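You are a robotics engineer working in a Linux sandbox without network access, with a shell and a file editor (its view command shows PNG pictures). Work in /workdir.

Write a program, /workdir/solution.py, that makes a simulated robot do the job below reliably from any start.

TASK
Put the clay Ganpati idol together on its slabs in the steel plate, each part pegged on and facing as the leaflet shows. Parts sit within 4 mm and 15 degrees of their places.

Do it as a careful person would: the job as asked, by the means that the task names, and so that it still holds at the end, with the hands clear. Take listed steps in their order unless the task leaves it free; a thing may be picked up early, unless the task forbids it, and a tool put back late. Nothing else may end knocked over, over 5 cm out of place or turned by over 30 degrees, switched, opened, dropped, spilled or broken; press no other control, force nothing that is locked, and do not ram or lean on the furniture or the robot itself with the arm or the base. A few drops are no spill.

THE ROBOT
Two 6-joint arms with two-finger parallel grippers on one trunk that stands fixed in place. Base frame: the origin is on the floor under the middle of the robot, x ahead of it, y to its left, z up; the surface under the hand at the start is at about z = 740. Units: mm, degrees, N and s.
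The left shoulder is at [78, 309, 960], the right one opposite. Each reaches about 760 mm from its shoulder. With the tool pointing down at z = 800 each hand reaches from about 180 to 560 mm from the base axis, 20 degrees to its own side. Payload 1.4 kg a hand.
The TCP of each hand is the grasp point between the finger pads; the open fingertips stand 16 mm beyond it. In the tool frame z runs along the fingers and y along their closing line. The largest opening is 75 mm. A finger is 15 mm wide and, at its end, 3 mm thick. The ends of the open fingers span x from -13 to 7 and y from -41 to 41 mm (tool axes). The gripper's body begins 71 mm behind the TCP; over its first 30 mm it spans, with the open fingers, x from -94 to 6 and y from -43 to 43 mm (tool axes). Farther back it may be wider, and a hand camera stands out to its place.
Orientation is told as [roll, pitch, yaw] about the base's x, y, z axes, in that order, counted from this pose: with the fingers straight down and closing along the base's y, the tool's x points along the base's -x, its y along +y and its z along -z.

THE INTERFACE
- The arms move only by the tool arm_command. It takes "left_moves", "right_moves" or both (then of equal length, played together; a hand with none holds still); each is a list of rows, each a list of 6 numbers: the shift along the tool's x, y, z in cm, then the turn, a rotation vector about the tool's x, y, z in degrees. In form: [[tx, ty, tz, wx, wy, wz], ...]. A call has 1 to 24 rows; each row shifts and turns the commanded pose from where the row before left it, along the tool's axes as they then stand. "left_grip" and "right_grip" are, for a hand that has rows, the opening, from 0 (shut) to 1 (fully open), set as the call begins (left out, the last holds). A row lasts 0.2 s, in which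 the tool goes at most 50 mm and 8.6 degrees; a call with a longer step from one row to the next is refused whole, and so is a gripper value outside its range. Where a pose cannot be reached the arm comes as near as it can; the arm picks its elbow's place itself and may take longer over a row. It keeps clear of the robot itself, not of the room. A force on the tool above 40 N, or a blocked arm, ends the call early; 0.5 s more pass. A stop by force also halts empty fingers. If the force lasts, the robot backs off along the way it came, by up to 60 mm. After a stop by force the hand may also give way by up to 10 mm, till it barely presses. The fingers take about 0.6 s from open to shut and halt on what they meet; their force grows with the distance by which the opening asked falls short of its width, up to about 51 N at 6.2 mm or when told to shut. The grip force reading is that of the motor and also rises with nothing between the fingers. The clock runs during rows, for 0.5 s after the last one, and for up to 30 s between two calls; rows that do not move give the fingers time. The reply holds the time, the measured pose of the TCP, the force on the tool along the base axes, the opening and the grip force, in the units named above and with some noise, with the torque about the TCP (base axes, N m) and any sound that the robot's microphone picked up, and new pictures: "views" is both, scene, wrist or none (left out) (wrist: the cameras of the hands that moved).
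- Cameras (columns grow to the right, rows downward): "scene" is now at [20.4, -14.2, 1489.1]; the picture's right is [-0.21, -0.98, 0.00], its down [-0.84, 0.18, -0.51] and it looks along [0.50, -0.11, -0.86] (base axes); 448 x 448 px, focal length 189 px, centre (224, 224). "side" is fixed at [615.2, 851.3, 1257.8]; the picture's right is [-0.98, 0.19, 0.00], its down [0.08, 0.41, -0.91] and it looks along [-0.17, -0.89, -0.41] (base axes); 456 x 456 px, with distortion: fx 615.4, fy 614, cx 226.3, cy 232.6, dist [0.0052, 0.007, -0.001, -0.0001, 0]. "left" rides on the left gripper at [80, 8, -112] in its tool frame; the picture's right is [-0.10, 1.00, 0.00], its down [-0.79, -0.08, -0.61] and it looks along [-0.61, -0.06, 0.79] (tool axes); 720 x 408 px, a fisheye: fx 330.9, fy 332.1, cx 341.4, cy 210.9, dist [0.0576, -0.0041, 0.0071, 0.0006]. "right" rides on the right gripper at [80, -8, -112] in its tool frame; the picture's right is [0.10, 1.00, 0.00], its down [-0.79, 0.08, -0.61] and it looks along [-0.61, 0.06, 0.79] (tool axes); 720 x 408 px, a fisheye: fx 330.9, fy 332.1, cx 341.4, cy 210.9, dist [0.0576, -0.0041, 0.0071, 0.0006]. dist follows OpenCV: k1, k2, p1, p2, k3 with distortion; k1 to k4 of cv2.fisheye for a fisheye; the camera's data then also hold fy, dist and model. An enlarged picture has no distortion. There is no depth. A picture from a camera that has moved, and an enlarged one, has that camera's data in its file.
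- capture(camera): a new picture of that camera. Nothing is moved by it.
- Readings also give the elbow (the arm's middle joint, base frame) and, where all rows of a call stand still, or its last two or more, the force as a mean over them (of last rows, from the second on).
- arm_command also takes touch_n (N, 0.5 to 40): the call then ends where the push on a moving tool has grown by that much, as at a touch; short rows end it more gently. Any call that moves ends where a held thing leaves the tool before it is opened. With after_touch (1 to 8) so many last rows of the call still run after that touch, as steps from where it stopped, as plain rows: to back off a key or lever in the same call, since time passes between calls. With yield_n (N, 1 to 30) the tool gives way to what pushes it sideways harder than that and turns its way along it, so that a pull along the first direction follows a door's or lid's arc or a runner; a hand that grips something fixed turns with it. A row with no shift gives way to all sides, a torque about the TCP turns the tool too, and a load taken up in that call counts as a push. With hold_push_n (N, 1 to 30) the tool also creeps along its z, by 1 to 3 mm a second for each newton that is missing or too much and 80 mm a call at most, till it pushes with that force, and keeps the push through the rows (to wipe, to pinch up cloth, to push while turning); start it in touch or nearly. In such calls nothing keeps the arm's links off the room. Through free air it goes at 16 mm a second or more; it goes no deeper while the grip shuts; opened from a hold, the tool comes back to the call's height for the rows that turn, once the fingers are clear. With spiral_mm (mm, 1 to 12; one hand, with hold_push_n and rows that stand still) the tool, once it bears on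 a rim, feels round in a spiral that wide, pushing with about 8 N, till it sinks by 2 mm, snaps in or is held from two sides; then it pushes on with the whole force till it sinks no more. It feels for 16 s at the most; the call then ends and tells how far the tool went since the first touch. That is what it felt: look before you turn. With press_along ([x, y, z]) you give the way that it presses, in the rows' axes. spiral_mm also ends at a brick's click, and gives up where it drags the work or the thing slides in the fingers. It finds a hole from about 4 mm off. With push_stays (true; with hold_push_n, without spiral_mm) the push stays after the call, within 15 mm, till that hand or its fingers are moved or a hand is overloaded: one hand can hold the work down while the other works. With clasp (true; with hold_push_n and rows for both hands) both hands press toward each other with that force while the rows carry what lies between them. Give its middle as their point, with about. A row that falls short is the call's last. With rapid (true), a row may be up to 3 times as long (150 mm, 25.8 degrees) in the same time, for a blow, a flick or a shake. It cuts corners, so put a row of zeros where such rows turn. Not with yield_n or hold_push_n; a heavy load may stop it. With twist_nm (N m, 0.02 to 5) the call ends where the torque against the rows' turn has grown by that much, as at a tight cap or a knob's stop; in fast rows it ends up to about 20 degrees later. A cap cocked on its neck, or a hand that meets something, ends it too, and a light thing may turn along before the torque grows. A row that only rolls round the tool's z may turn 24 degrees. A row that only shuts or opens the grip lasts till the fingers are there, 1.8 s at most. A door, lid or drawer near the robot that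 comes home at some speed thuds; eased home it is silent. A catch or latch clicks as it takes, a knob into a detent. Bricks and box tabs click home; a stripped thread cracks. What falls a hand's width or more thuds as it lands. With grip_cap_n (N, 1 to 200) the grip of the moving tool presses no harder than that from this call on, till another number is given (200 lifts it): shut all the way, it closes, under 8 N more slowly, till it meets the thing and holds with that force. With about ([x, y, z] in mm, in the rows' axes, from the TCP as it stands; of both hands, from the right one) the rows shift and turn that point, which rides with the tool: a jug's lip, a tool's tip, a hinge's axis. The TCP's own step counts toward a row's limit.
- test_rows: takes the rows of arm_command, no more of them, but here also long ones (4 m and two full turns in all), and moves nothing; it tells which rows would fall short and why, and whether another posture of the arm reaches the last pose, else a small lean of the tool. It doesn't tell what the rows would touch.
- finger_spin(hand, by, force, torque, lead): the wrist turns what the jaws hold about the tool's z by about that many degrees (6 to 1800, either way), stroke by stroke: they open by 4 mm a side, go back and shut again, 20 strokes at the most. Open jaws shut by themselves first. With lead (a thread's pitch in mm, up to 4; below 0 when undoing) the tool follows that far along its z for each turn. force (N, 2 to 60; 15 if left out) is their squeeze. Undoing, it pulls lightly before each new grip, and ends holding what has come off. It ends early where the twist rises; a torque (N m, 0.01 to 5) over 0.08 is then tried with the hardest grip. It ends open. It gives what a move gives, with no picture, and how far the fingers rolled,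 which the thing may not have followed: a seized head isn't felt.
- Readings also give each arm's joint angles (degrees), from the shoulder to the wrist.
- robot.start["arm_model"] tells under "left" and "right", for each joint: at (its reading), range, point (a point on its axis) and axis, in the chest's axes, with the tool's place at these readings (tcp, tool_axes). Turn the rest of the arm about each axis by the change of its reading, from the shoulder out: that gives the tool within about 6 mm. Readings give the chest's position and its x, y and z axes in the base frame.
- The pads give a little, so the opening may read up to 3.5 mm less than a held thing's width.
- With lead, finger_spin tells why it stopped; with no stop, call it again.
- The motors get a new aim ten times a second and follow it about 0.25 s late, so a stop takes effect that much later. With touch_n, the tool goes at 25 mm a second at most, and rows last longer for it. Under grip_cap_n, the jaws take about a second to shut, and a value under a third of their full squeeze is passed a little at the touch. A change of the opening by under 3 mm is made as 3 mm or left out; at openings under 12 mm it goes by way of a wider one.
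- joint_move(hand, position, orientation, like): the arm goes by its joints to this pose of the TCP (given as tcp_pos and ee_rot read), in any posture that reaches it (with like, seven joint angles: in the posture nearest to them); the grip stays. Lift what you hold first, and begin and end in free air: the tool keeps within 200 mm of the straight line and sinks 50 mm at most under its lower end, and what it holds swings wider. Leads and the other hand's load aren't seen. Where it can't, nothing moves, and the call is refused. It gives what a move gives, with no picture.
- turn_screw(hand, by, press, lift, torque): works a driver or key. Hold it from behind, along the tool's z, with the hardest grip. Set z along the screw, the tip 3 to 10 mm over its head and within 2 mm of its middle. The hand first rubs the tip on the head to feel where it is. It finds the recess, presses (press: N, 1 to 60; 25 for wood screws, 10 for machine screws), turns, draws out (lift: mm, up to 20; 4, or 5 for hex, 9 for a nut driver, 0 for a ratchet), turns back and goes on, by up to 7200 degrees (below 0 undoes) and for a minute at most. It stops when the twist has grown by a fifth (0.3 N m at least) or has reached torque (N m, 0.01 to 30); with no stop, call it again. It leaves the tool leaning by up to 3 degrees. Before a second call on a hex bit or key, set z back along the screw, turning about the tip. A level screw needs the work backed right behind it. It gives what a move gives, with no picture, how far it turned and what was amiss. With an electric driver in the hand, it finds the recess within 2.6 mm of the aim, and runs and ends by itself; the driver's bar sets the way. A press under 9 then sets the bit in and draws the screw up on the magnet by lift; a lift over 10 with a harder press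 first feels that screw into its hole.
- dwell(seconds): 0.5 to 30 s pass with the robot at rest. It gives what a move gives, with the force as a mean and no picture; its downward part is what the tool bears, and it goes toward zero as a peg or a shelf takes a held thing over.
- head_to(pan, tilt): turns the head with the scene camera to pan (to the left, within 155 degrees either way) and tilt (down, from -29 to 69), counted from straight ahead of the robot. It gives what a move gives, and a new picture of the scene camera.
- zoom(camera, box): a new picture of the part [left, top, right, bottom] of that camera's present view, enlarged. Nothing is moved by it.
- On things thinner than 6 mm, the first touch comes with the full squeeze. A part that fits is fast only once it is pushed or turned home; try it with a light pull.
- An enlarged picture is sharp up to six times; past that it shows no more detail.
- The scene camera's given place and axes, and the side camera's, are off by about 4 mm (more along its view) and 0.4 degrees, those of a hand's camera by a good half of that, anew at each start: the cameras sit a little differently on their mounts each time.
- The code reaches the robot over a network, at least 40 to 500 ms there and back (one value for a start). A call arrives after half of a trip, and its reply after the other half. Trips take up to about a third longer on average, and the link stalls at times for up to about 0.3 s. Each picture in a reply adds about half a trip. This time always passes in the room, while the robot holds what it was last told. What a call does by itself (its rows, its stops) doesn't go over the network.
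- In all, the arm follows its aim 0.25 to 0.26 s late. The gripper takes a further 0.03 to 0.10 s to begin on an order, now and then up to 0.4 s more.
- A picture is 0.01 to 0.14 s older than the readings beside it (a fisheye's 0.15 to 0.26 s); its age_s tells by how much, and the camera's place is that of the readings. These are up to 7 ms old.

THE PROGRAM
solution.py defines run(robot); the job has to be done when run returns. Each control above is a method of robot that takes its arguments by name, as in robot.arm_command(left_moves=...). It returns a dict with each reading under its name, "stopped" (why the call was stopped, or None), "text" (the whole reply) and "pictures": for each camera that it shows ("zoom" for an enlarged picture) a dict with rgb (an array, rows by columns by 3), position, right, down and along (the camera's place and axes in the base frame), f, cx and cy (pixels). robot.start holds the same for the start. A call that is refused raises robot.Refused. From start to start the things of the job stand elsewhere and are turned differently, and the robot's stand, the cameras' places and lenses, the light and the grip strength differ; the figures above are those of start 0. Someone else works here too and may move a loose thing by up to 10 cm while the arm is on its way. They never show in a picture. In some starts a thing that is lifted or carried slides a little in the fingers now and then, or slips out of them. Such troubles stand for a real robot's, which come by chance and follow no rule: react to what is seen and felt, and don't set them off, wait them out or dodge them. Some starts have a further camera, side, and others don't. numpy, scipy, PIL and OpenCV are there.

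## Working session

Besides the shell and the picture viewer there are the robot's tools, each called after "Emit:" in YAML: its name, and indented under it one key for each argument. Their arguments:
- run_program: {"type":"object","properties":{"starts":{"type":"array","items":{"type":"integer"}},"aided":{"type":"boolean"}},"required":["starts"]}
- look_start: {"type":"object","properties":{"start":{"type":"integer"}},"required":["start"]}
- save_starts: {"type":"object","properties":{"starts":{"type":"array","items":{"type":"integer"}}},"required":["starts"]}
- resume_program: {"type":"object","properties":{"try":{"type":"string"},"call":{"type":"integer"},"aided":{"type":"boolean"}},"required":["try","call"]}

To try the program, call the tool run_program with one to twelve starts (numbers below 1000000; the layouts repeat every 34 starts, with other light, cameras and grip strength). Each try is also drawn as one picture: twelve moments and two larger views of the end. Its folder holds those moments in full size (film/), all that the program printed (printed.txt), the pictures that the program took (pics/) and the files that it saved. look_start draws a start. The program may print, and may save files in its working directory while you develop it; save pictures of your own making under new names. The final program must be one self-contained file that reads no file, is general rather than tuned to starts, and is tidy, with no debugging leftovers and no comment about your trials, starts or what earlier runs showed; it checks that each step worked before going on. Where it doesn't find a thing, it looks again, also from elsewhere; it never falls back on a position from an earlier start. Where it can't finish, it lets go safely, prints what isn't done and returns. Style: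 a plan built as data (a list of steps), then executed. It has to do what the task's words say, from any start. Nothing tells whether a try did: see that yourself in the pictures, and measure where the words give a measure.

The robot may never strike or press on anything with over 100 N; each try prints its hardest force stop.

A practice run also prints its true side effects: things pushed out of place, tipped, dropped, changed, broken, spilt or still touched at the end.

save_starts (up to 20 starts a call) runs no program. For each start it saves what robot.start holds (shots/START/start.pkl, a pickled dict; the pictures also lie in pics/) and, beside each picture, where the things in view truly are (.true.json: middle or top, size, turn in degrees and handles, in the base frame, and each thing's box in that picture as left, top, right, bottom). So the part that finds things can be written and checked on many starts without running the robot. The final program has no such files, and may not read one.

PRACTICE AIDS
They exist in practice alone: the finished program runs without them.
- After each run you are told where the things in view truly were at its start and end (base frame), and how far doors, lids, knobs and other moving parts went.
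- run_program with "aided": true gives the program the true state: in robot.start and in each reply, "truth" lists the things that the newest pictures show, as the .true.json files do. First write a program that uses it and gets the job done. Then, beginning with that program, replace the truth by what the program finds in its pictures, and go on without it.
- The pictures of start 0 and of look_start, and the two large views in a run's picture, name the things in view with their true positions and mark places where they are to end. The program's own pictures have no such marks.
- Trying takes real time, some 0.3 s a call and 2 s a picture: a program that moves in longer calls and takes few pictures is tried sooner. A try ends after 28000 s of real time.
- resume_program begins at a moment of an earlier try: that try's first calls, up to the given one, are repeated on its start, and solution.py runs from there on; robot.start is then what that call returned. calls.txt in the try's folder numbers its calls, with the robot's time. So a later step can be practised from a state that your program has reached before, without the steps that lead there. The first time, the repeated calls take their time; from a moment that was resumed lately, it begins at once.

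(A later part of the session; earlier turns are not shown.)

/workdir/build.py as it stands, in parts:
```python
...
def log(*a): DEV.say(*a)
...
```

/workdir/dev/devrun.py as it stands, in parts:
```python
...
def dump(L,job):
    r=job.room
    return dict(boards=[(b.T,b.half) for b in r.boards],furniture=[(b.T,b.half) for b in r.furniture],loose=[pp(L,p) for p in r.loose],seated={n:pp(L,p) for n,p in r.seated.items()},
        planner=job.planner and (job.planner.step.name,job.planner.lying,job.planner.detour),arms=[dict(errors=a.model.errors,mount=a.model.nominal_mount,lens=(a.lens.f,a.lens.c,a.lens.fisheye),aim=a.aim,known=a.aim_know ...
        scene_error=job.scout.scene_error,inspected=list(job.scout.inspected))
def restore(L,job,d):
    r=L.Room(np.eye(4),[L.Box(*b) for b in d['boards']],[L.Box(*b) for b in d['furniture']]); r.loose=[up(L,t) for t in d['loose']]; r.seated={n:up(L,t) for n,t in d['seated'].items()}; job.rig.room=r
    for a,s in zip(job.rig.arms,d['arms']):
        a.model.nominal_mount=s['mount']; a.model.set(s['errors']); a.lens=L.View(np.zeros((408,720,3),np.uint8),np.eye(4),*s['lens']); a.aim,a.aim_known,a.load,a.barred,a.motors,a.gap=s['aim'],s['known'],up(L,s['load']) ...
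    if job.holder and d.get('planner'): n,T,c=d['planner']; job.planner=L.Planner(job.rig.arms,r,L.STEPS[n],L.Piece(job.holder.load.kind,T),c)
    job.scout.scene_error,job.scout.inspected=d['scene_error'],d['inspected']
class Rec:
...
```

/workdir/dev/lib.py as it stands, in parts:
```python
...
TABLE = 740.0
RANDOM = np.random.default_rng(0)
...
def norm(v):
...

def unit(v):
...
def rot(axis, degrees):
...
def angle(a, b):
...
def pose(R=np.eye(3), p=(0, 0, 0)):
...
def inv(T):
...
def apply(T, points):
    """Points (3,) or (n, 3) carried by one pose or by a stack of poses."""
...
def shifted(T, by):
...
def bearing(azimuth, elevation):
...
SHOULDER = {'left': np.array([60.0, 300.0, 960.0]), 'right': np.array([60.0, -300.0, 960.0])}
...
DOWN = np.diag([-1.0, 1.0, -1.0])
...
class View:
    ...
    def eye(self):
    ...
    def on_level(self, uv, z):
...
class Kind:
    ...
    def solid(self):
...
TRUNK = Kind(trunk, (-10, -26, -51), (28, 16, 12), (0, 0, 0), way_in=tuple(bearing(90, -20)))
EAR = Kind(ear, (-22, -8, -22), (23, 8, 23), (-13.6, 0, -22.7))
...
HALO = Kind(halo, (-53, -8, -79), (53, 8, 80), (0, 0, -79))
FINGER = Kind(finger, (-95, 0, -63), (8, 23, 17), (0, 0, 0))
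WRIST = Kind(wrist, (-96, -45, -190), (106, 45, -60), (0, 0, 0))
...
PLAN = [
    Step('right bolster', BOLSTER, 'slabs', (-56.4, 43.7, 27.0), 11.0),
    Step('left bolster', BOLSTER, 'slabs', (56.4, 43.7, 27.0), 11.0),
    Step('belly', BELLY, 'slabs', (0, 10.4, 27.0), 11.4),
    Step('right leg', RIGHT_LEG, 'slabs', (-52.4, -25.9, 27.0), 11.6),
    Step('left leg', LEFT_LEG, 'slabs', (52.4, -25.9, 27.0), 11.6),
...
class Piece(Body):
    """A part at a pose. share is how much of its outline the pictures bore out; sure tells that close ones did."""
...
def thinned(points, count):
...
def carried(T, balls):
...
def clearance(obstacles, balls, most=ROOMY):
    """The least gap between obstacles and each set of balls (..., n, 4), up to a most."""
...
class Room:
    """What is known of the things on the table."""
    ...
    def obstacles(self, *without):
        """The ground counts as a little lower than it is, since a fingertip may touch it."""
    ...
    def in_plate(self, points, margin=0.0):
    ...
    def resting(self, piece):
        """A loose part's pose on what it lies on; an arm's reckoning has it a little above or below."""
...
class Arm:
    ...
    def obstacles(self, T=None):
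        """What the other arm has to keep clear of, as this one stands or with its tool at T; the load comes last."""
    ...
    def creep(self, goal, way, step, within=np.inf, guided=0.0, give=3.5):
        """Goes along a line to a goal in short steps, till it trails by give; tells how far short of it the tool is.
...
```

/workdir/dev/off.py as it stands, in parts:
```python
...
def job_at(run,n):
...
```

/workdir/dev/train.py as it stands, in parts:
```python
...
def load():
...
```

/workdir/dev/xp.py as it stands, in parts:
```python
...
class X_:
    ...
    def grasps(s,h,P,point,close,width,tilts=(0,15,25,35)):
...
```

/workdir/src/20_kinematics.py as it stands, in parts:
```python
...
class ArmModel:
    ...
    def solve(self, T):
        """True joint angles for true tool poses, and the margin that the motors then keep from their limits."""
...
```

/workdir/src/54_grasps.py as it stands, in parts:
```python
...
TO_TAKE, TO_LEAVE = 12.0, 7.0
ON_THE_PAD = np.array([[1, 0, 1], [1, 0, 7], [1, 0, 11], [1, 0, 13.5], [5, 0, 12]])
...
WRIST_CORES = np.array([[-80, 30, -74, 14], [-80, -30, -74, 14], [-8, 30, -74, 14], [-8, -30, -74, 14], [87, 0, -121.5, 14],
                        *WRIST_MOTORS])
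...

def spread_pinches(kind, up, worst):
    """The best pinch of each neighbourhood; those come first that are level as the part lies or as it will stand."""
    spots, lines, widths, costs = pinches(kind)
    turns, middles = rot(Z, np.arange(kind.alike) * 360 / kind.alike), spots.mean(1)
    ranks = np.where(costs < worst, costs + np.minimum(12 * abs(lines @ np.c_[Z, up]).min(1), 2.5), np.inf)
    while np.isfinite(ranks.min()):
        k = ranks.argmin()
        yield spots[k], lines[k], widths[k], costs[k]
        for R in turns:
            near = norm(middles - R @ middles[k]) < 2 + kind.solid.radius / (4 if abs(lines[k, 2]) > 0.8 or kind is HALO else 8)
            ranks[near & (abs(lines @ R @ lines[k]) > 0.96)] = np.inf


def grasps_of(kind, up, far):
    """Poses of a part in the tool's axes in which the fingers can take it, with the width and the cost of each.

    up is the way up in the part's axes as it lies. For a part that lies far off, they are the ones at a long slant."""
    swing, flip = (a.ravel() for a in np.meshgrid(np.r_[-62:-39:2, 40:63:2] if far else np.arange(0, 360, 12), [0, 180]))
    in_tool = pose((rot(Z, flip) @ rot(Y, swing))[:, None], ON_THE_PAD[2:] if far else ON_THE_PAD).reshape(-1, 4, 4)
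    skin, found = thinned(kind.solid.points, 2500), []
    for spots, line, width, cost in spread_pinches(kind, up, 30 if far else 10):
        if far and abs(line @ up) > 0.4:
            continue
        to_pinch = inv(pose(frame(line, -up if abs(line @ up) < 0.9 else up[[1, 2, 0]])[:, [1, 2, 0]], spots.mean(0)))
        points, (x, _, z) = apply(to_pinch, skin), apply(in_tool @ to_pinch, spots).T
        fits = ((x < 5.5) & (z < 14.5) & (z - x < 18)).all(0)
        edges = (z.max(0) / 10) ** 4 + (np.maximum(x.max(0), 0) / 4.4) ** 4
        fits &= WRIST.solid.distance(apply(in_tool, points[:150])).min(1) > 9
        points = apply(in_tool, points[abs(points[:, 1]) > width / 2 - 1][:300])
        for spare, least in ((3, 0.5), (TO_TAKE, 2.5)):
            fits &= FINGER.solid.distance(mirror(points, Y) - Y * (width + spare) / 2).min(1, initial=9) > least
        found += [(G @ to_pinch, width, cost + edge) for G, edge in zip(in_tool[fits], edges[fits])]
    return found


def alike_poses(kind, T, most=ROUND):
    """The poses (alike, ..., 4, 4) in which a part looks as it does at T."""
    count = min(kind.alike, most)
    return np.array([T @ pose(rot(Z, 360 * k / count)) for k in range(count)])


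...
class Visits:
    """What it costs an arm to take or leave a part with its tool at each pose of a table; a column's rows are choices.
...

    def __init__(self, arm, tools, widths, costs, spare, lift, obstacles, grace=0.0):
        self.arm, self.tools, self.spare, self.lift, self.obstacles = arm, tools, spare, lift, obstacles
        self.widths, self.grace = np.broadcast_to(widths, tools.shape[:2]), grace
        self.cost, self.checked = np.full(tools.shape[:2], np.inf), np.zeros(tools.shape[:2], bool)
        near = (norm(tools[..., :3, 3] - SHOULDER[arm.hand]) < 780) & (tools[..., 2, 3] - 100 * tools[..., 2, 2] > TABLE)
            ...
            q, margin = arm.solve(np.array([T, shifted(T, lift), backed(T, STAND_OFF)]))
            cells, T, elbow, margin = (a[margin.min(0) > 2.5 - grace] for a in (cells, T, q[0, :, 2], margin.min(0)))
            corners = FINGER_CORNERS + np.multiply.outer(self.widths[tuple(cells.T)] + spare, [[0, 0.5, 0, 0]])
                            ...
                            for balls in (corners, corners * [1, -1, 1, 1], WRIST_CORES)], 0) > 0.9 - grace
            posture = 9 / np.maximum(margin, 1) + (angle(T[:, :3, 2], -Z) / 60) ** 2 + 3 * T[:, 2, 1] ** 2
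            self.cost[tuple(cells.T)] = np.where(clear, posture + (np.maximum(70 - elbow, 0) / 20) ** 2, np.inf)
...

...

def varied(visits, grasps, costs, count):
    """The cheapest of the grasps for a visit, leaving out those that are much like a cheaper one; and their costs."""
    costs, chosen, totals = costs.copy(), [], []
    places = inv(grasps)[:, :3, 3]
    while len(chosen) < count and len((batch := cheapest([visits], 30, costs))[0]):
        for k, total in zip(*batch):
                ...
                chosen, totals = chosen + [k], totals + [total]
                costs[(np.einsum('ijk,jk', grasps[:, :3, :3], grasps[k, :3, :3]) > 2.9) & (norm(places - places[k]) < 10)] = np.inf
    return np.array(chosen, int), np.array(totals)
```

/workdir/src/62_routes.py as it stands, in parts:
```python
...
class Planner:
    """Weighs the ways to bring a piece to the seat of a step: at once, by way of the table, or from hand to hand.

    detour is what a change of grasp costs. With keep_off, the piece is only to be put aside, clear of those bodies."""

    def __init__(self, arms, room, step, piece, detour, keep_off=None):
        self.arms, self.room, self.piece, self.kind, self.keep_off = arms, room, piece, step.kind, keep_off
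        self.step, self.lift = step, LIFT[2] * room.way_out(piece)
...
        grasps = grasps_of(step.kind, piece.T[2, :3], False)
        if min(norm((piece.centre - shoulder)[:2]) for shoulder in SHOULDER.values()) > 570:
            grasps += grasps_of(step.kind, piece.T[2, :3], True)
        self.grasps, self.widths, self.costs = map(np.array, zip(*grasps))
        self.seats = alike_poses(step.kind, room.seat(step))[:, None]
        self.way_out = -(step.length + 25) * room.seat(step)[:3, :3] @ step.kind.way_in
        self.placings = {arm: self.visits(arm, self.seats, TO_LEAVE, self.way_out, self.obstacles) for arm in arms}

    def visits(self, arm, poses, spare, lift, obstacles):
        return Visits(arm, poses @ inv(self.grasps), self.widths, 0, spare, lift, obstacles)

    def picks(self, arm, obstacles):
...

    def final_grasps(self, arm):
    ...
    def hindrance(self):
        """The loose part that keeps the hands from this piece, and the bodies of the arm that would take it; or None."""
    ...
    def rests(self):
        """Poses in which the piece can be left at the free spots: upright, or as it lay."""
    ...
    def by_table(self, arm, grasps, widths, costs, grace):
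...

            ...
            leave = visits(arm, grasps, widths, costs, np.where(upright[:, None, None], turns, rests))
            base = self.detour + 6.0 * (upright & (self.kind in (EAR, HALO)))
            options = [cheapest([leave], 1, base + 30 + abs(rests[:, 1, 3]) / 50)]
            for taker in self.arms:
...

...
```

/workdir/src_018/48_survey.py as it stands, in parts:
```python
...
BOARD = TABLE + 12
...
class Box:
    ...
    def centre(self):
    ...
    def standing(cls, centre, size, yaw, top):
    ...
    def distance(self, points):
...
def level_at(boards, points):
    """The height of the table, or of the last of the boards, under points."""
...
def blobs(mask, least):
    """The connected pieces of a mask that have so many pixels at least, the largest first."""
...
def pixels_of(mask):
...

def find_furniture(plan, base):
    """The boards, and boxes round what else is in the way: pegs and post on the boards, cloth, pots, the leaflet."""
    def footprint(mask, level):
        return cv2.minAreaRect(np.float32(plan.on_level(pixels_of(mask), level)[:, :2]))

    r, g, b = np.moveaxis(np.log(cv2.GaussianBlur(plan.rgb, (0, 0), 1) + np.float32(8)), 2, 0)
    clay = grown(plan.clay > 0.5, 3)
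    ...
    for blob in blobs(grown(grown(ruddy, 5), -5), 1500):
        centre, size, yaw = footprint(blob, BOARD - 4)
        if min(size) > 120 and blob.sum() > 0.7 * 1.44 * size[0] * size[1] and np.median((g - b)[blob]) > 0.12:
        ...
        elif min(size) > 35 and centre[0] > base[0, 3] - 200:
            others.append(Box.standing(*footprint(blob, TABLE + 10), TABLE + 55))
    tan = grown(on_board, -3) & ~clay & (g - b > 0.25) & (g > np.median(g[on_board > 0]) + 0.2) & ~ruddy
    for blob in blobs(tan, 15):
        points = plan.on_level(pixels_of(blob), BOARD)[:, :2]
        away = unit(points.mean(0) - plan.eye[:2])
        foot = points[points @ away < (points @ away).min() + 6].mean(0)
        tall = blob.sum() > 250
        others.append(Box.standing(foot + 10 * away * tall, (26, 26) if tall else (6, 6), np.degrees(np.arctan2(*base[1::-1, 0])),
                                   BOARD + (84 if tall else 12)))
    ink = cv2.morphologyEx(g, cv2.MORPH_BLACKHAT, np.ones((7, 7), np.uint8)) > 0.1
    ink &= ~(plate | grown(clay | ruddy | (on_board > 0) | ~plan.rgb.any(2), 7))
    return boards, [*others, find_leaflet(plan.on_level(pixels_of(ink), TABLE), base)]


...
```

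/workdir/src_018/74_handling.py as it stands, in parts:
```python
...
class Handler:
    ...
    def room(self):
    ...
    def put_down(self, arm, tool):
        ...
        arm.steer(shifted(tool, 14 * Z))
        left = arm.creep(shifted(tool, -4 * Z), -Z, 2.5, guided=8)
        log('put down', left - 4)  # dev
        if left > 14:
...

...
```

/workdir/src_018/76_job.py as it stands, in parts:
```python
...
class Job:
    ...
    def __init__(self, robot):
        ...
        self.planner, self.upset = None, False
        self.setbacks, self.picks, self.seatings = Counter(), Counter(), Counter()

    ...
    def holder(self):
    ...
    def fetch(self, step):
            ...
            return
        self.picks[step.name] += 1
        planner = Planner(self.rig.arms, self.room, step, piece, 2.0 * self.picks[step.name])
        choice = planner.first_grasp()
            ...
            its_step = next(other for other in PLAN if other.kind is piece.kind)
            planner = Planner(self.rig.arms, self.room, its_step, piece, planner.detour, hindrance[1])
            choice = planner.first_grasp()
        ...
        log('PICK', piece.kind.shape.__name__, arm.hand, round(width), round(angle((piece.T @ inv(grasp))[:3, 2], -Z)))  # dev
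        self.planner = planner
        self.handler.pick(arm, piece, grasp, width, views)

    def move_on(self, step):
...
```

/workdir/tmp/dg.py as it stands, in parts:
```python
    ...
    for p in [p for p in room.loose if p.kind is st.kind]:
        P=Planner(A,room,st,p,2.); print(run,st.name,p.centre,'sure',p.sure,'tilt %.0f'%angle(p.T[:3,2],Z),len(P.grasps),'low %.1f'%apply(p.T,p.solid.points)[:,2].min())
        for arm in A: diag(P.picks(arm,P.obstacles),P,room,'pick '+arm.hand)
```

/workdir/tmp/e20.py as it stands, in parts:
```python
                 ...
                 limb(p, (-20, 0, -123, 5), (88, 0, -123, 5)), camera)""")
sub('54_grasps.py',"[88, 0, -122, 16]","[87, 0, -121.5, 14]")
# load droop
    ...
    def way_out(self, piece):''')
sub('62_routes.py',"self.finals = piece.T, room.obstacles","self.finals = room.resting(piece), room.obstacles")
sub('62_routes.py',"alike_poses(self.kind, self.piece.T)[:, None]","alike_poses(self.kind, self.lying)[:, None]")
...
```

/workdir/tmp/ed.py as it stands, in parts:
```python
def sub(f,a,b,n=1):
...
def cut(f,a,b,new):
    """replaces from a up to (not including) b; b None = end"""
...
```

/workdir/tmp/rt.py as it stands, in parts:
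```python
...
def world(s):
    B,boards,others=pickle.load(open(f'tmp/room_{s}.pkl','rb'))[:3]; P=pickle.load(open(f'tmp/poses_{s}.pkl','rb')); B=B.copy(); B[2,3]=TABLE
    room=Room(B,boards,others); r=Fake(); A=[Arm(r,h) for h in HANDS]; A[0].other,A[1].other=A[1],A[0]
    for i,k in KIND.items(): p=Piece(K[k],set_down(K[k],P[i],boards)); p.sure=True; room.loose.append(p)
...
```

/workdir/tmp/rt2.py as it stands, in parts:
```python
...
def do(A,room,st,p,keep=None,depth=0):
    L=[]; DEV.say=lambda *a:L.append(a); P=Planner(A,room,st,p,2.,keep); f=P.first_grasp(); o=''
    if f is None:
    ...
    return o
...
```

```bash
cd /workdir/tmp && cat > e21.py <<'E'
from ed import *
cut('48_survey.py',"    for blob in blobs(tan, 15):","    ink = cv2.morph",
'''    for blob in blobs(tan, 15):
        points = plan.on_level(pixels_of(blob), BOARD)[:, :2]
        distances = norm(points - plan.eye[:2])
        if len(points) < 250:
            others.append(Box.standing(points[distances < distances.min() + 6].mean(0), (6, 6), 0, BOARD + 12))
    others += [post_on(board) for board in boards if board.centre[1] > base[1, 3]]
''')
sub('48_survey.py','def find_furniture(','''def post_on(board):
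    """The square post near the far left corner of the left board."""
    yaw = (np.degrees(np.arctan2(board.T[1, 0], board.T[0, 0])) + 45) % 90 - 45
    return Box.standing((board.centre + rot(Z, yaw) @ [137.5, 56.5, 0])[:2], (22, 22), yaw, BOARD + 69)


def find_furniture(''')
# margins, tried grasps
sub('54_grasps.py',"posture = 9 / np.maximum(margin, 1) +","posture = 9 / np.maximum(margin, 1) + np.maximum(slack - margin, 0) +")
sub('54_grasps.py',"def __init__(self, arm, tools, widths, costs, spare, lift, obstacles, grace=0.0):","def __init__(self, arm, tools, widths, costs, spare, lift, obstacles, grace=0.0, slack=0.0):")
sub('54_grasps.py',"""which may be undercut by grace.\"\"\"""","""which may be undercut by grace.
    Postures cost more that leave the joints less than slack to make up for a part that turns in the fingers.\"\"\"""")
sub('54_grasps.py',"margin.min(0) > 2.5 - grace]","margin.min(0) > 2.5]")
sub('54_grasps.py',"""def varied(""","""def resemble(grasps, grasp):
    return ((np.einsum('ijk,jk', grasps[:, :3, :3], grasp[:3, :3]) > 2.9)
            & (norm(inv(grasps)[:, :3, 3] - inv(grasp)[:3, 3]) < 10))


def varied(""")
sub('54_grasps.py',"    places = inv(grasps)[:, :3, 3]\n","")
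sub('54_grasps.py',"""costs[(np.einsum('ijk,jk', grasps[:, :3, :3], grasps[k, :3, :3]) > 2.9) & (norm(places - places[k]) < 10)] = np.inf""","costs[resemble(grasps, grasps[k])] = np.inf")
sub('62_routes.py','''    detour is what a change of grasp costs. With keep_off, the piece is only to be put aside, clear of those bodies."""

    def __init__(self, arms, room, step, piece, detour, keep_off=None):''','''    The grasps that were tried before cost more, and so does a change of grasp with each of them.
    With keep_off, the piece is only to be put aside, clear of those bodies."""

    def __init__(self, arms, room, step, piece, tried, keep_off=None):''')
sub('62_routes.py',"self.lying, self.obstacles, self.detour, self.finals = room.resting(piece), room.obstacles(piece), detour, {}",
"self.lying, self.obstacles, self.finals = room.resting(piece), room.obstacles(piece), {}\n        self.detour = 2.0 + 2 * len(tried)")
sub('62_routes.py',"""map(np.array, zip(*grasps))
""","""map(np.array, zip(*grasps))
        for grasp in tried:
            self.costs += 4 * np.any([resemble(self.grasps, alike) for alike in alike_poses(step.kind, grasp)], 0)
""")
sub('62_routes.py',"""        self.placings = {arm: self.visits(arm, self.seats, TO_LEAVE, self.way_out, self.obstacles) for arm in arms}

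    def visits(self, arm, poses, spare, lift, obstacles):
        return Visits(arm, poses @ inv(self.grasps), self.widths, 0, spare, lift, obstacles)

    def picks(self, arm, obstacles):
        return self.visits(arm, alike_poses(self.kind, self.lying)[:, None], TO_TAKE, self.lift, obstacles)
""","""        self.placings = {arm: Visits(arm, self.seats @ inv(self.grasps), self.widths, 0, TO_LEAVE, self.way_out,
                                     self.obstacles, slack=11) for arm in arms}

    def picks(self, arm, obstacles):
        tools = alike_poses(self.kind, self.lying)[:, None] @ inv(self.grasps)
        return Visits(arm, tools, self.widths, 0, TO_TAKE, self.lift, obstacles)
""")
sub('62_routes.py',"            base = self.detour + 6.0 * (upright & (self.kind in (EAR, HALO)))\n",
"""            ring = rests[:, None, :3, 3] + 55 * bearing(np.arange(0, 360, 30), 0)
            cramped = (np.ptp(level_at(self.room.boards, ring), axis=1) > 0) | self.room.in_plate(ring).any(1)
            base = self.detour + 1.5 * cramped + (6 + 4 * cramped) * (upright & (self.kind in (EAR, HALO)))
""")
sub('76_job.py',"self.setbacks, self.picks, self.seatings = Counter(), Counter(), Counter()","self.setbacks, self.seatings, self.tried = Counter(), Counter(), {step.name: [] for step in PLAN}")
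sub('76_job.py',"""        self.picks[step.name] += 1
        planner = Planner(self.rig.arms, self.room, step, piece, 2.0 * self.picks[step.name])""","""        planner = Planner(self.rig.arms, self.room, step, piece, self.tried[step.name])""")
sub('76_job.py',"its_step, piece, planner.detour, hindrance[1])","its_step, piece, self.tried[its_step.name], hindrance[1])")
sub('76_job.py',"        self.planner = planner\n","        self.planner = planner\n        self.tried[planner.step.name].append(grasp)\n")
sub('74_handling.py',"""        left = arm.creep(shifted(tool, -4 * Z), -Z, 2.5, guided=8)
        log('put down', left - 4)  # dev""","""        left = arm.creep(shifted(tool, -3 * Z), -Z, 2, guided=8, give=2.5)
        log('put down', left - 3)  # dev""")
sub('/workdir/dev/devrun.py',"job.planner.detour),","[]),")
sub('/workdir/dev/devrun.py',"L.Piece(job.holder.load.kind,T),c)","L.Piece(job.holder.load.kind,T),[])")
sub('/workdir/dev/devrun.py',"    job.scout.scene_error,job","    if any(b.half[0]==13 for b in r.furniture) or not any(b.half[0]==11 for b in r.furniture): r.furniture=[L.post_on(b) for b in r.boards if b.centre[1]>r.base[1,3]]+[b for b in r.furniture if b.half[0]!=13]\n    job.scout.scene_error,job")
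sub('/workdir/tmp/rt.py',"room=Room(B,boards,others)","others=[post_on(b) for b in boards if b.centre[1]>B[1,3]]+[b for b in others if b.half[0]!=13]; room=Room(B,boards,others)")
sub('/workdir/tmp/rt2.py',"st,p,2.,keep)","st,p,[],keep)")
sub('/workdir/tmp/dg.py',"st,p,2.)","st,p,[])")
E
python e21.py; cd ..; python build.py; time python tmp/dg.py 018_start1:1121 018_start1:1219 018_start2:1227 018_start8:1165 018_start8:1390 018_start10:1213 018_start10:1522
```

```text
018_start1 trunk [743.9 141.7 751.1] sure True tilt 102 9381 low 734.3
   pick left ik 4 ok 0 {'w:board': 4}
   pick right ik 0 ok 0 {}
018_start1 right ear [472.8 361.2 740.8] sure True tilt 94 9856 low 735.1
   pick left ik 24 ok 24 {}
      g3.7 p0.3 c1.8 tcp [ -1.6 -10.8  -1.1] y [-0.9  0.1  0.5] z [0.1 1.  0.1] w44
      g5.1 p0.2 c0.5 tcp [-14.8 -12.4  -6.7] y [-0.2 -0.1  1. ] z [0.3 0.9 0.2] w36
   pick right ik 0 ok 0 {}
018_start1 right ear [ 588.3 -459.4  774.2] sure False tilt 6 10058 low 752.7
   pick left ik 0 ok 0 {}
   pick right ik 206 ok 154 {'w:halo': 17, 'f:halo': 8, 'w:Balls': 15, 'w:board': 8, 'f:board': 1, 'f:furn2': 2, 'w:table': 1}
      g1.1 p0.8 c0.0 tcp [0.6 0.  3.2] y [-1.  0.  0.] z [ 0.   0.7 -0.7] w43
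      g1.4 p0.8 c0.0 tcp [ 0.6 -4.4  7.3] y [-1.  0.  0.] z [ 0.   0.7 -0.7] w43
018_start2 head [688.  220.5 767. ] sure True tilt 10 12820 low 738.5
   pick left ik 408 ok 22 {'w:furn0': 36, 'f:furn0': 21, 'f:board': 3}
      g3.5 p2.1 c1.7 tcp [ 7.1 -2.4  2.4] y [-0.5 -0.8  0. ] z [-0.6  0.4 -0.7] w47
      g3.9 p2.6 c1.2 tcp [ 3.8 -0.3  4.3] y [-0.5 -0.8  0. ] z [-0.6  0.4 -0.7] w47
   pick right ik 0 ok 0 {}
018_start8 trunk [754.5 283.5 752.8] sure True tilt 102 9092 low 735.9
   pick left ik 15 ok 5 {'w:board': 8, 'other': 2}
      g13.7 p6.1 c1.6 tcp [  2.8  16.8 -12.7] y [ 1.  -0.3  0.1] z [-0.2 -0.4  0.9] w5
      g15.5 p4.0 c2.4 tcp [  3.3  17.5 -15.1] y [ 1.  -0.3  0.1] z [-0.2 -0.4  0.9] w5
   pick right ik 0 ok 0 {}
018_start8 right ear [541.1 258.4 767.3] sure False tilt 106 10037 low 751.6
   pick left ik 550 ok 326 {'w:board': 47, 'f:board': 3, 'w:table': 5, 'f:table': 2, 'other': 3}
      g0.9 p1.0 c0.0 tcp [-18.    2.4  -9.2] y [0.5 0.9 0. ] z [ 0.5 -0.3  0.8] w14
      g0.6 p1.3 c0.0 tcp [-14.7   0.6  -4.7] y [0.5 0.9 0. ] z [ 0.4 -0.2  0.9] w14
   pick right ik 192 ok 108 {'w:board': 57, 'f:board': 1, 'other': 2}
      g1.1 p5.3 c0.1 tcp [-16.1  -0.3 -15.5] y [-0.1  1.   0. ] z [0.2 0.  1. ] w15
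      g1.4 p4.7 c0.5 tcp [-14.9  -0.6 -21.9] y [-0.4  0.9  0. ] z [0.1 0.  1. ] w15
018_start8 right ear [383.4  47.1 745.8] sure False tilt 94 10028 low 740.0
   pick left ik 50 ok 35 {'f:Balls': 6, 'f:table': 6, 'f:board': 2, 'other': 1}
      g4.4 p0.2 c1.3 tcp [-0.8 13.7 -1.8] y [ 0.9  0.  -0.5] z [ 0.1 -1.   0.1] w44
      g4.6 p0.3 c1.2 tcp [-0.1 13.   0.1] y [-0.1  0.   1. ] z [ 0.2 -1.   0. ] w43
   pick right ik 13 ok 11 {'w:Balls': 1, 'other': 1}
      g4.6 p0.3 c1.5 tcp [-0.9 12.8  0.1] y [ 0.1 -0.  -1. ] z [ 0.4 -0.9  0. ] w43
      g4.5 p0.4 c1.6 tcp [-2.2 13.2 -4.2] y [ 0.9  0.  -0.5] z [ 0.2 -0.9  0.3] w44
018_start10 trunk [596.  188.1 751.4] sure True tilt 102 7543 low 734.5
   pick left ik 40 ok 0 {'f:furn1': 32, 'f:furn0': 3, 'other': 1, 'w:furn0': 4}
   pick right ik 0 ok 0 {}
018_start10 left ear [428.9 222.  741.5] sure True tilt 96 10035 low 735.7
   pick left ik 54 ok 36 {'f:table': 3, 'f:board': 15}
      g5.1 p0.5 c0.5 tcp [-17.1 -11.5  -7.1] y [-0.2 -0.1  1. ] z [0.5 0.9 0.2] w36
      g5.1 p0.4 c0.7 tcp [-18.8 -10.4  -7.4] y [ 0.2  0.1 -1. ] z [0.5 0.9 0.2] w36
   pick right ik 1 ok 1 {}
      g5.5 p2.6 c1.0 tcp [ -7.2 -11.8  -4.8] y [ 0.2  0.1 -1. ] z [-0.6  0.8 -0.1] w36
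real	1m9.742s
user	1m9.160s
sys	0m0.217s
```

```bash
cd /workdir && cat tmp/pv.py; python tmp/pv.py 018_start10:1213 018_start1:1121 018_start8:1165 018_start2:1227
```

```text
"""pv.py run:call ... : overview with furniture boxes and loose parts at that state"""
import sys; sys.path.insert(0,'/workdir/dev')
from off import *
from show import view_of, sheet
ims=[]
for a in sys.argv[1:]:
    run,n=a.split(':'); job,st=job_at(run,int(n)); room=job.room
    with open('/workdir/runs/%s/log.pkl'%run,'rb') as f:
        while True:
            e=pickle.load(f)
            if e['_name']=='plan': break
    v=view_of(e['view']); im=v.rgb.copy()
    for i,b in enumerate([*room.furniture,*room.boards]):
        c=apply(b.T,np.array([[x,y,z] for x in(-1,1) for y in(-1,1) for z in(-1,1)])*b.half); c[:,2]=np.maximum(c[:,2],TABLE); uv=v.project(c).astype(int)
        for p in range(8):
            for q in (p^1,p^2,p^4): cv2.line(im,tuple(uv[p]),tuple(uv[q]),(0,255,0),1)
        cv2.putText(im,str(i),tuple(uv[7]),0,.8,(0,0,255),2); print(run,i,b.T[:3,3].round(),b.half.round())
    ims.append(im)
print(ims[0].shape); cv2.imwrite('/workdir/tmp/a.png',np.concatenate(ims,0)[...,::-1])
018_start10 0 [546. 123. 721.] [ 11.  11. 100.]
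018_start10 1 [645. 346. 695.] [ 98. 108. 100.]
018_start10 2 [575. 559. 695.] [ 32.  41. 100.]
018_start10 3 [556. 115. 664.] [  3.   3. 100.]
018_start10 4 [ 453. -615.  664.] [  3.   3. 100.]
018_start10 5 [ 759. -218.  792.] [228 100 200]
018_start10 6 [408.  68. 652.] [126. 162. 100.]
018_start10 7 [ 401. -546.  652.] [162. 128. 100.]
018_start1 0 [643. 223. 721.] [ 11.  11. 100.]
018_start1 1 [744. 451. 695.] [111. 104. 100.]
018_start1 2 [ 556. -510.  664.] [  3.   3. 100.]
018_start1 3 [555. 230. 664.] [  3.   3. 100.]
018_start1 4 [ 851. -144.  792.] [228 100 200]
018_start1 5 [505. 167. 652.] [125. 163. 100.]
018_start1 6 [ 506. -447.  652.] [127. 163. 100.]
018_start8 0 [643. 273. 721.] [ 11.  11. 100.]
018_start8 1 [737. 500. 695.] [127.  72. 100.]
018_start8 2 [ 555. -458.  664.] [  3.   3. 100.]
018_start8 3 [879. -17. 792.] [228 100 200]
018_start8 4 [506. 216. 652.] [164. 126. 100.]
018_start8 5 [ 508. -397.  652.] [163. 127. 100.]
018_start2 0 [645. 223. 721.] [ 11.  11. 100.]
018_start2 1 [738. 464. 695.] [146.  81. 100.]
018_start2 2 [555. 230. 664.] [  3.   3. 100.]
018_start2 3 [869. -56. 792.] [228 100 200]
018_start2 4 [508. 167. 652.] [163. 127. 100.]
018_start2 5 [ 505. -447.  652.] [162. 126. 100.]
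(936, 1704, 3)
```

View /workdir/tmp/a.png

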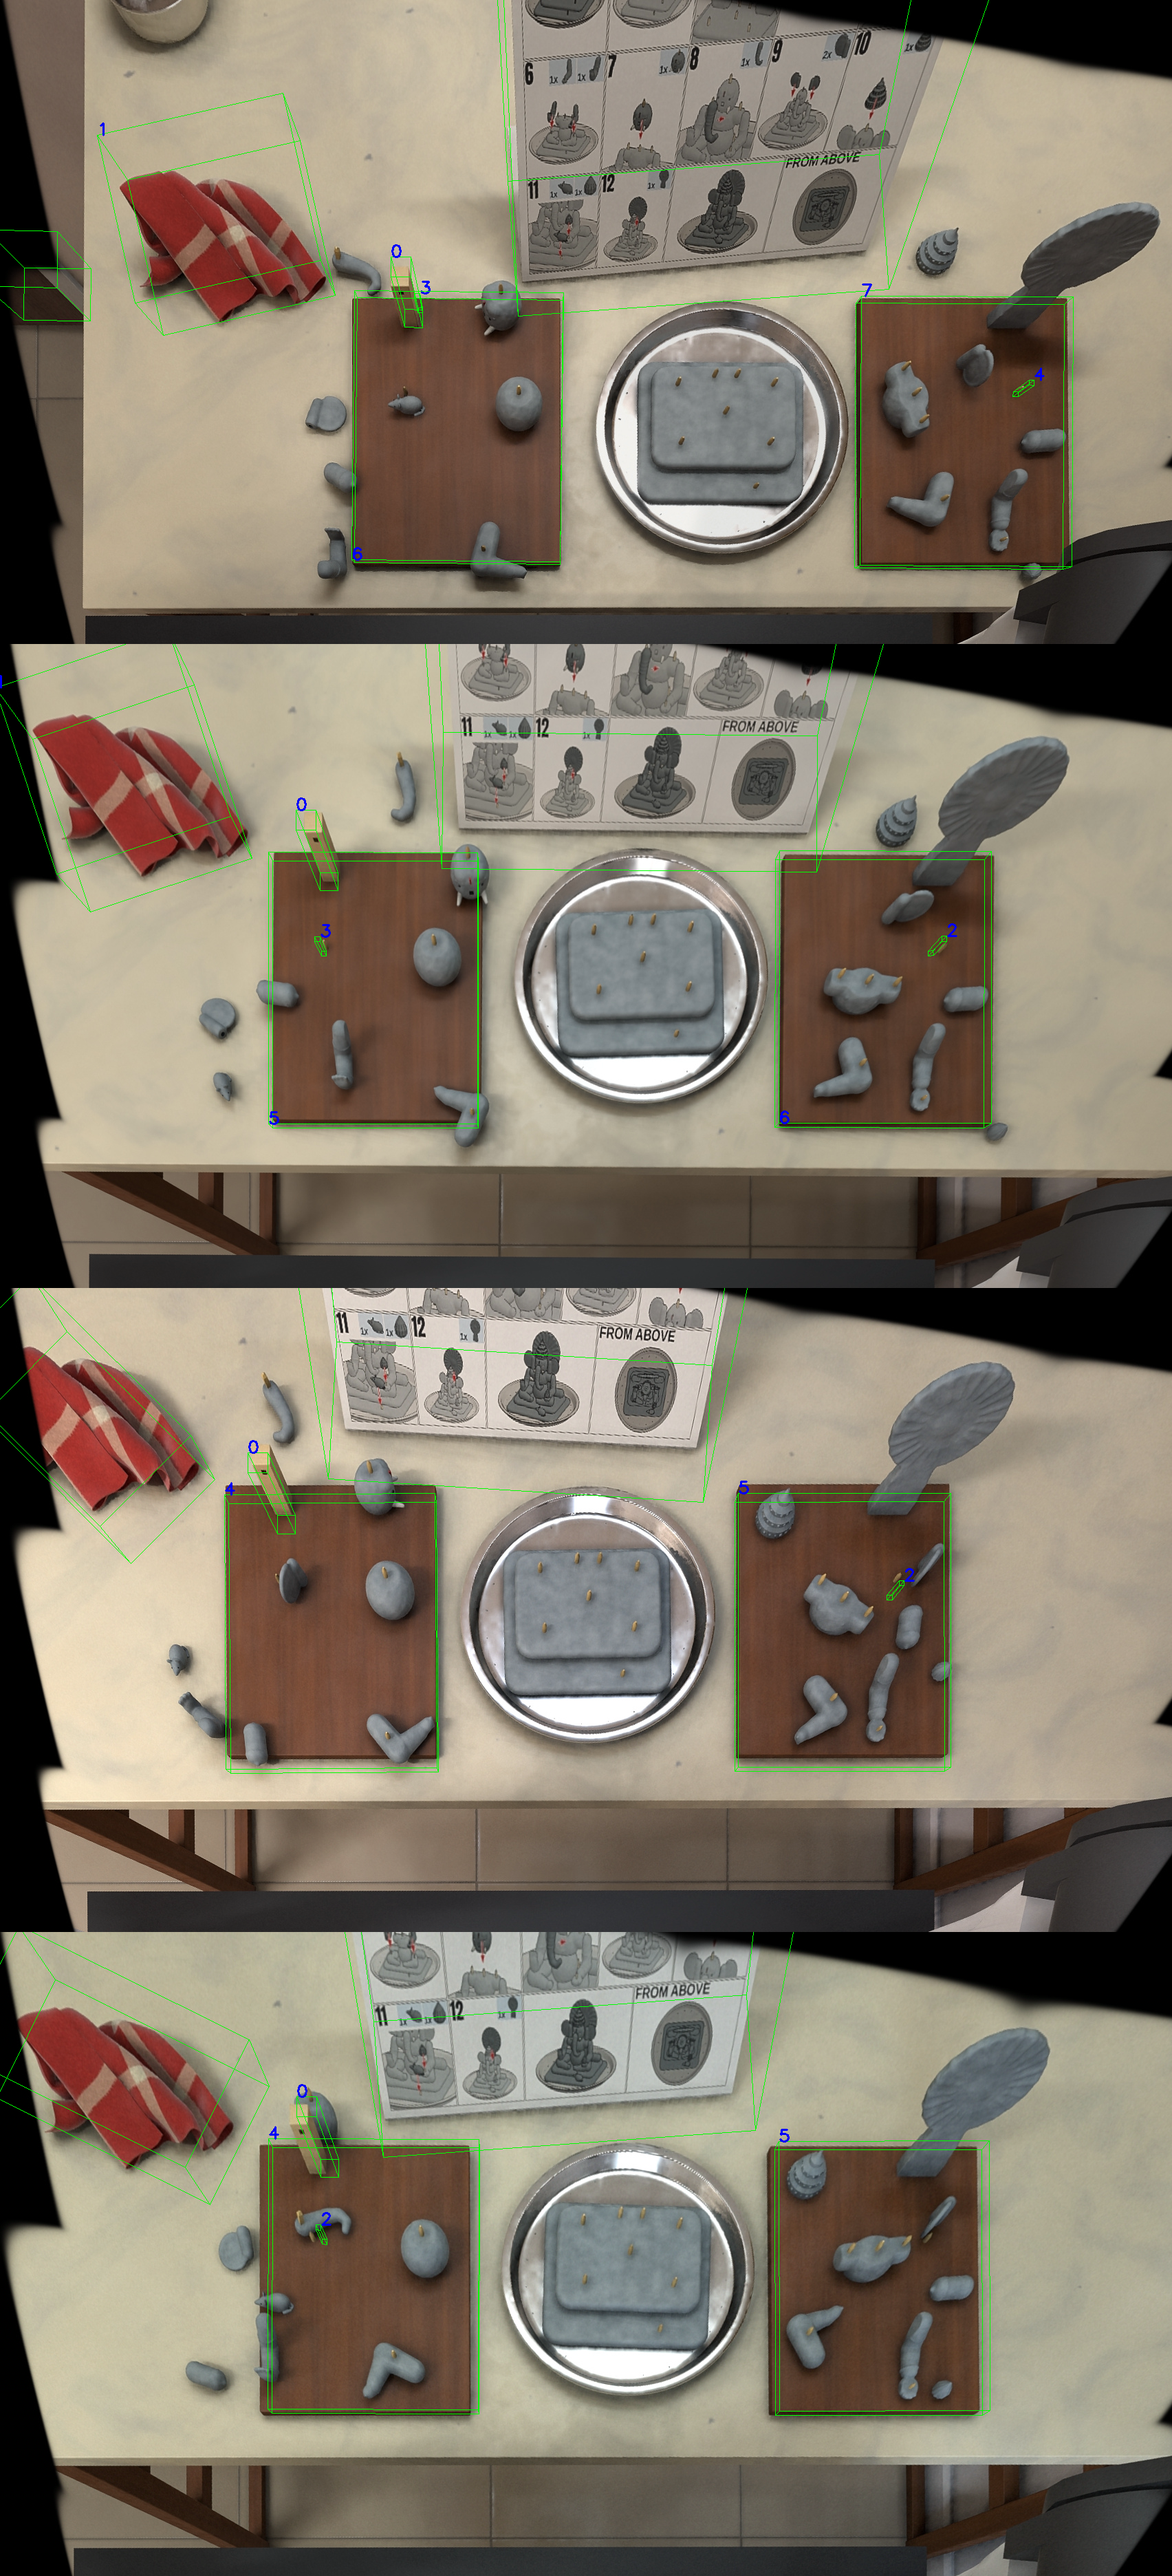

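```bash
cd /workdir && cat > tmp/reach.py <<'E'
import sys; sys.path.insert(0,'/workdir/dev')
from off import *
np.set_printoptions(precision=1,suppress=True,linewidth=200)
job,st=job_at('018_start1',1121); arm=job.rig.arms[0]; print(arm.model.zeros)
W=WRIST.solid.points[::5]; F=FINGER.solid.points[::5]+[0,14,0]; F=np.r_[F,F*[1,-1,1]]
for h,ground in ((9,0),(9,12),(14,12),(25,12)):
  out=[]
  for roll in (0,15,30,45,60):
    best=(0,0)
    for tilt in np.arange(40,75,1.):
        R=rot(Y,-tilt)@DOWN@rot(Z,roll); d=np.arange(620,760,1.)
        T=pose(R,np.c_[60+d,np.full(len(d),300),np.full(len(d),TABLE+h)]-R@[1,0,13.])
        if apply(T[0],W)[:,2].min()<TABLE+ground+4 or apply(T[0],F)[:,2].min()<TABLE: continue
        ok=arm.solve(T)[1]>2.5
        if ok.any(): best=max(best,(d[ok].max(),tilt))
    out.append((roll,*map(int,best)))
  print(h,ground,out)
p=[p for p in job.room.loose if p.kind is TRUNK][0]; P=apply(job.room.resting(p),p.solid.points); d=norm(P[:,:2]-[60,300]); print(d.min(),P[d.argmin()],P[:,2].max())
for j in [(0.1, -7.4, 1.4), (-0.1, -13.7, -15.4), (1.0, -17.1, -28.9),(5.8, -19.1, -40.7), (15.9, -20.1, -44.8), (23.3, -20.0, -38.9)]:
    c=apply(job.room.resting(p),np.array(j)); print(c,norm(c[:2]-[60,300]).round())
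E
python tmp/reach.py
```

```text
[ 0.7 -0.1  0.1 -1.1 -2.1 -2.2]
9 0 [(0, 705, 54), (15, 675, 45), (30, 0, 0), (45, 0, 0), (60, 0, 0)]
9 12 [(0, 692, 50), (15, 675, 45), (30, 0, 0), (45, 0, 0), (60, 0, 0)]
14 12 [(0, 699, 52), (15, 696, 51), (30, 702, 52), (45, 696, 49), (60, 678, 42)]
25 12 [(0, 709, 55), (15, 709, 55), (30, 714, 56), (45, 728, 60), (60, 743, 66)]
669.1611789283362 [710.3 142.2 747.3] 774.0837394913202
[765.6 137.5 751.1] 724.0
[748.5 132.8 748.4] 709.0
[734.7 130.4 747.9] 696.0
[722.  132.2 748. ] 683.0
[715.4 140.9 747.1] 674.0
[719.3 149.4 745.4] 676.0
```

```bash
cd /workdir/tmp && cat > e22.py <<'E'
from ed import *
sub('54_grasps.py','def spread_pinches(kind, up, worst):','def spread_pinches(kind, up):')
sub('54_grasps.py','np.where(costs < worst,','np.where(costs < 10,')
cut('54_grasps.py','def grasps_of(','        to_pinch =','''def grasps_of(kind, up):
    """Poses of a part in the tool's axes in which the fingers can take it, with the width and the cost of each.

    up is the way up in the part's axes as it lies."""
    swing, flip = (a.ravel() for a in np.meshgrid(np.arange(0, 360, 12), [0, 180]))
    in_tool = pose((rot(Z, flip) @ rot(Y, swing))[:, None], ON_THE_PAD).reshape(-1, 4, 4)
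    skin, found = thinned(kind.solid.points, 2500), []
    for spots, line, width, cost in spread_pinches(kind, up):
''')
sub('54_grasps.py',"        fits = ((x < 5.5) & (z < 14.5) & (z - x < 18)).all(0)\n","        fits = on_the_pad(x, z).all(0)\n")
sub('54_grasps.py','def grasps_of(','''def on_the_pad(x, z):
    return (x < 5.5) & (z < 14.5) & (z - x < 18)


def grasps_of(''')
sub('54_grasps.py','def alike_poses(','''def makeshift_grasps(arm, piece, obstacles, count=60000):
    """Like grasps_of, for a part that is hard to get at: the fingers close on as much of it as they can reach."""
    solid, outward = piece.solid, (piece.centre - SHOULDER[arm.hand])[:2]
    stretch = np.clip((norm(outward) - 480) / 180, 0, 1)
    axes = (rot(Z, np.degrees(np.arctan2(*outward[::-1])) + RANDOM.normal(0, 80 - 64 * stretch, count))
            @ rot(Y, -RANDOM.uniform(42 * stretch, 50 + 17 * stretch, count)) @ DOWN
            @ rot(Z, RANDOM.normal(0, 20, count)))
    tools = shifted(pose(axes, apply(piece.T, RANDOM.choice(solid.points, count))), -axes @ [3, 0, 12])
    tools = tools[arm.solve(tools)[1] > 2.5]
    tools = tools[clearance(obstacles, carried(tools, np.r_[WRIST_CORES, [[7, 0, 16, 0], [-4, 0, 16, 0]]]), 3) > 1]
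    skin, found = thinned(np.c_[solid.points, solid.normals], 3000), []
    for G in inv(tools[:3000]) @ piece.T:
        points = apply(G, skin[:, :3])
        covered = np.flatnonzero(on_the_pad(points[:, 0], points[:, 2]))
        if len(covered) < 20:
            continue
        ends = covered[np.argsort(points[covered, 1])][[[0, 1, 2, 3], [-1, -2, -3, -4]]]
        spots, normals = points[ends].mean(1), skin[ends, 3:].mean(1) @ G[:3, :3].T
        line, G = spots[1] - spots[0], shifted(G, -spots[:, 1].mean() * Y)
        skew = angle([-normals[0], normals[1], Y], line).max()
        if skew < 24 and 4 < line[1] < 63 and WRIST.solid.distance(apply(G, skin[:150, :3])).min() > 9:
            lever = norm(np.cross(points.mean(0) - spots.mean(0), unit(line))) / (6 + solid.radius / 3)
            found.append((G, line[1], 6 + (skew / 9) ** 2 + lever ** 2 + 5 * (line[1] < 6.5)))
    return found


def alike_poses(''')
sub('62_routes.py',"""        grasps = grasps_of(step.kind, piece.T[2, :3], False)
        if min(norm((piece.centre - shoulder)[:2]) for shoulder in SHOULDER.values()) > 570:
            grasps += grasps_of(step.kind, piece.T[2, :3], True)
""","""        nearest = min(arms, key=lambda arm: norm(piece.centre - SHOULDER[arm.hand]))
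        grasps = grasps_of(step.kind, piece.T[2, :3])
        grasps += makeshift_grasps(nearest, Piece(step.kind, self.lying), room.obstacles(*room.loose))
""")
sub('48_survey.py',"            others.append(Box.standing(*footprint(blob, TABLE + 10), TABLE + 55))","            others.append(Box.standing(centre, np.subtract(size, 16), yaw, TABLE + 32))")
sub('48_survey.py',"""    def footprint(mask, level):
        return cv2.minAreaRect(np.float32(plan.on_level(pixels_of(mask), level)[:, :2]))

""","")
sub('48_survey.py',"footprint(blob, BOARD - 4)","cv2.minAreaRect(np.float32(plan.on_level(pixels_of(blob), BOARD - 4)[:, :2]))")
sub('48_survey.py',"""    for blob in blobs(tan, 15):
        points = plan.on_level(pixels_of(blob), BOARD)[:, :2]
        distances = norm(points - plan.eye[:2])
        if len(points) < 250:
            others.append(Box.standing(points[distances < distances.min() + 6].mean(0), (6, 6), 0, BOARD + 12))
    others += [post_on(board) for board in boards if board.centre[1] > base[1, 3]]
""","""    posts = [post_on(board) for board in boards if board.centre[1] > base[1, 3]]
    for blob in blobs(tan, 15):
        points = plan.on_level(pixels_of(blob), BOARD)
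        foot = points[norm(points - plan.eye) < norm(points - plan.eye).min() + 3].mean(0)
        if all(post.distance(foot) > 20 for post in posts):
            others.append(Box.standing(foot[:2], (6, 6), 0, BOARD + 12))
""")
sub('48_survey.py',"return boards, [*others,","return boards, [*posts, *others,")
sub('/workdir/dev/devrun.py',"    job.scout.scene_error,job","    r.furniture=[L.Box(L.shifted(b.T,-23*L.Z),b.half-[8,8,0]) if abs(b.T[2,3]-695)<6 else b for b in r.furniture]\n    job.scout.scene_error,job")
sub('/workdir/tmp/rt.py',"; room=Room(B,boards,others)","; others=[Box(shifted(b.T,-23*Z),b.half-[8,8,0]) if abs(b.T[2,3]-695)<6 else b for b in others]; room=Room(B,boards,others)")
E
python e22.py; cd ..; python build.py; sed -i 's/for arm in A: diag(P.picks(arm,P.obstacles),P,room,.pick .+arm.hand)/for arm in sorted(A,key=lambda a:norm(p.centre-SHOULDER[a.hand]))[:1]: diag(P.picks(arm,P.obstacles),P,room,"pick "+arm.hand)/' tmp/dg.py; time python tmp/dg.py 018_start1:1121 018_start2:1227 018_start8:1165 018_start10:1213 018_start10:1522
```

```text
018_start1 trunk [743.9 141.7 751.1] sure True tilt 102 7798 low 734.3
   pick left ik 42 ok 8 {'w:board': 33, 'w:furn0': 1}
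      g11.1 p5.4 c1.7 tcp [ 16.  -12.1 -51.4] y [0.9 0.1 0.3] z [-0.2 -0.5  0.8] w27
      g11.7 p5.8 c1.5 tcp [  7.   -6.  -47.3] y [0.9 0.1 0.4] z [-0.3 -0.5  0.8] w13
018_start2 head [688.  220.5 767. ] sure True tilt 10 10203 low 738.5
   pick left ik 413 ok 31 {'w:furn0': 24, 'f:furn0': 27, 'f:board': 8, 'w:board': 1}
      g3.5 p2.1 c1.7 tcp [ 7.1 -2.4  2.4] y [-0.5 -0.8  0. ] z [-0.6  0.4 -0.7] w47
      g3.9 p2.6 c1.2 tcp [ 3.8 -0.3  4.3] y [-0.5 -0.8  0. ] z [-0.6  0.4 -0.7] w47
018_start8 trunk [754.5 283.5 752.8] sure True tilt 102 7678 low 735.9
   pick left ik 47 ok 4 {'w:board': 18, 'other': 2, 'w:Balls': 9, 'w:furn0': 13, 'w:furn1': 1}
      g16.4 p5.7 c0.7 tcp [  5.5  19.9 -13.5] y [0.4 0.5 0.7] z [-0.6 -0.5  0.7] w6
      g17.5 p6.9 c0.5 tcp [  6.3  17.8 -14.8] y [0.6 0.4 0.7] z [-0.5 -0.5  0.7] w6
018_start10 trunk [596.  188.1 751.4] sure True tilt 102 7668 low 734.5
   pick left ik 119 ok 63 {'f:furn1': 31, 'other': 4, 'f:furn0': 7, 'w:furn0': 13, 'w:board': 1}
      g4.7 p1.0 c0.8 tcp [ 2.9  3.7 -5.7] y [ 1.  -0.2  0. ] z [-0.2 -0.8  0.6] w19
      g5.1 p1.0 c0.9 tcp [  3.1   1.2 -12.4] y [ 1.  -0.3  0. ] z [-0.2 -0.8  0.6] w19
018_start10 left ear [428.9 222.  741.5] sure True tilt 96 10244 low 735.7
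   pick left ik 134 ok 99 {'f:table': 4, 'f:board': 30, 'w:board': 1}
      g5.1 p0.5 c0.5 tcp [-17.1 -11.5  -7.1] y [-0.2 -0.1  1. ] z [0.5 0.9 0.2] w36
      g5.1 p0.4 c0.7 tcp [-18.8 -10.4  -7.4] y [ 0.2  0.1 -1. ] z [0.5 0.9 0.2] w36
real	0m51.219s
user	0m51.462s
sys	0m0.662s
```

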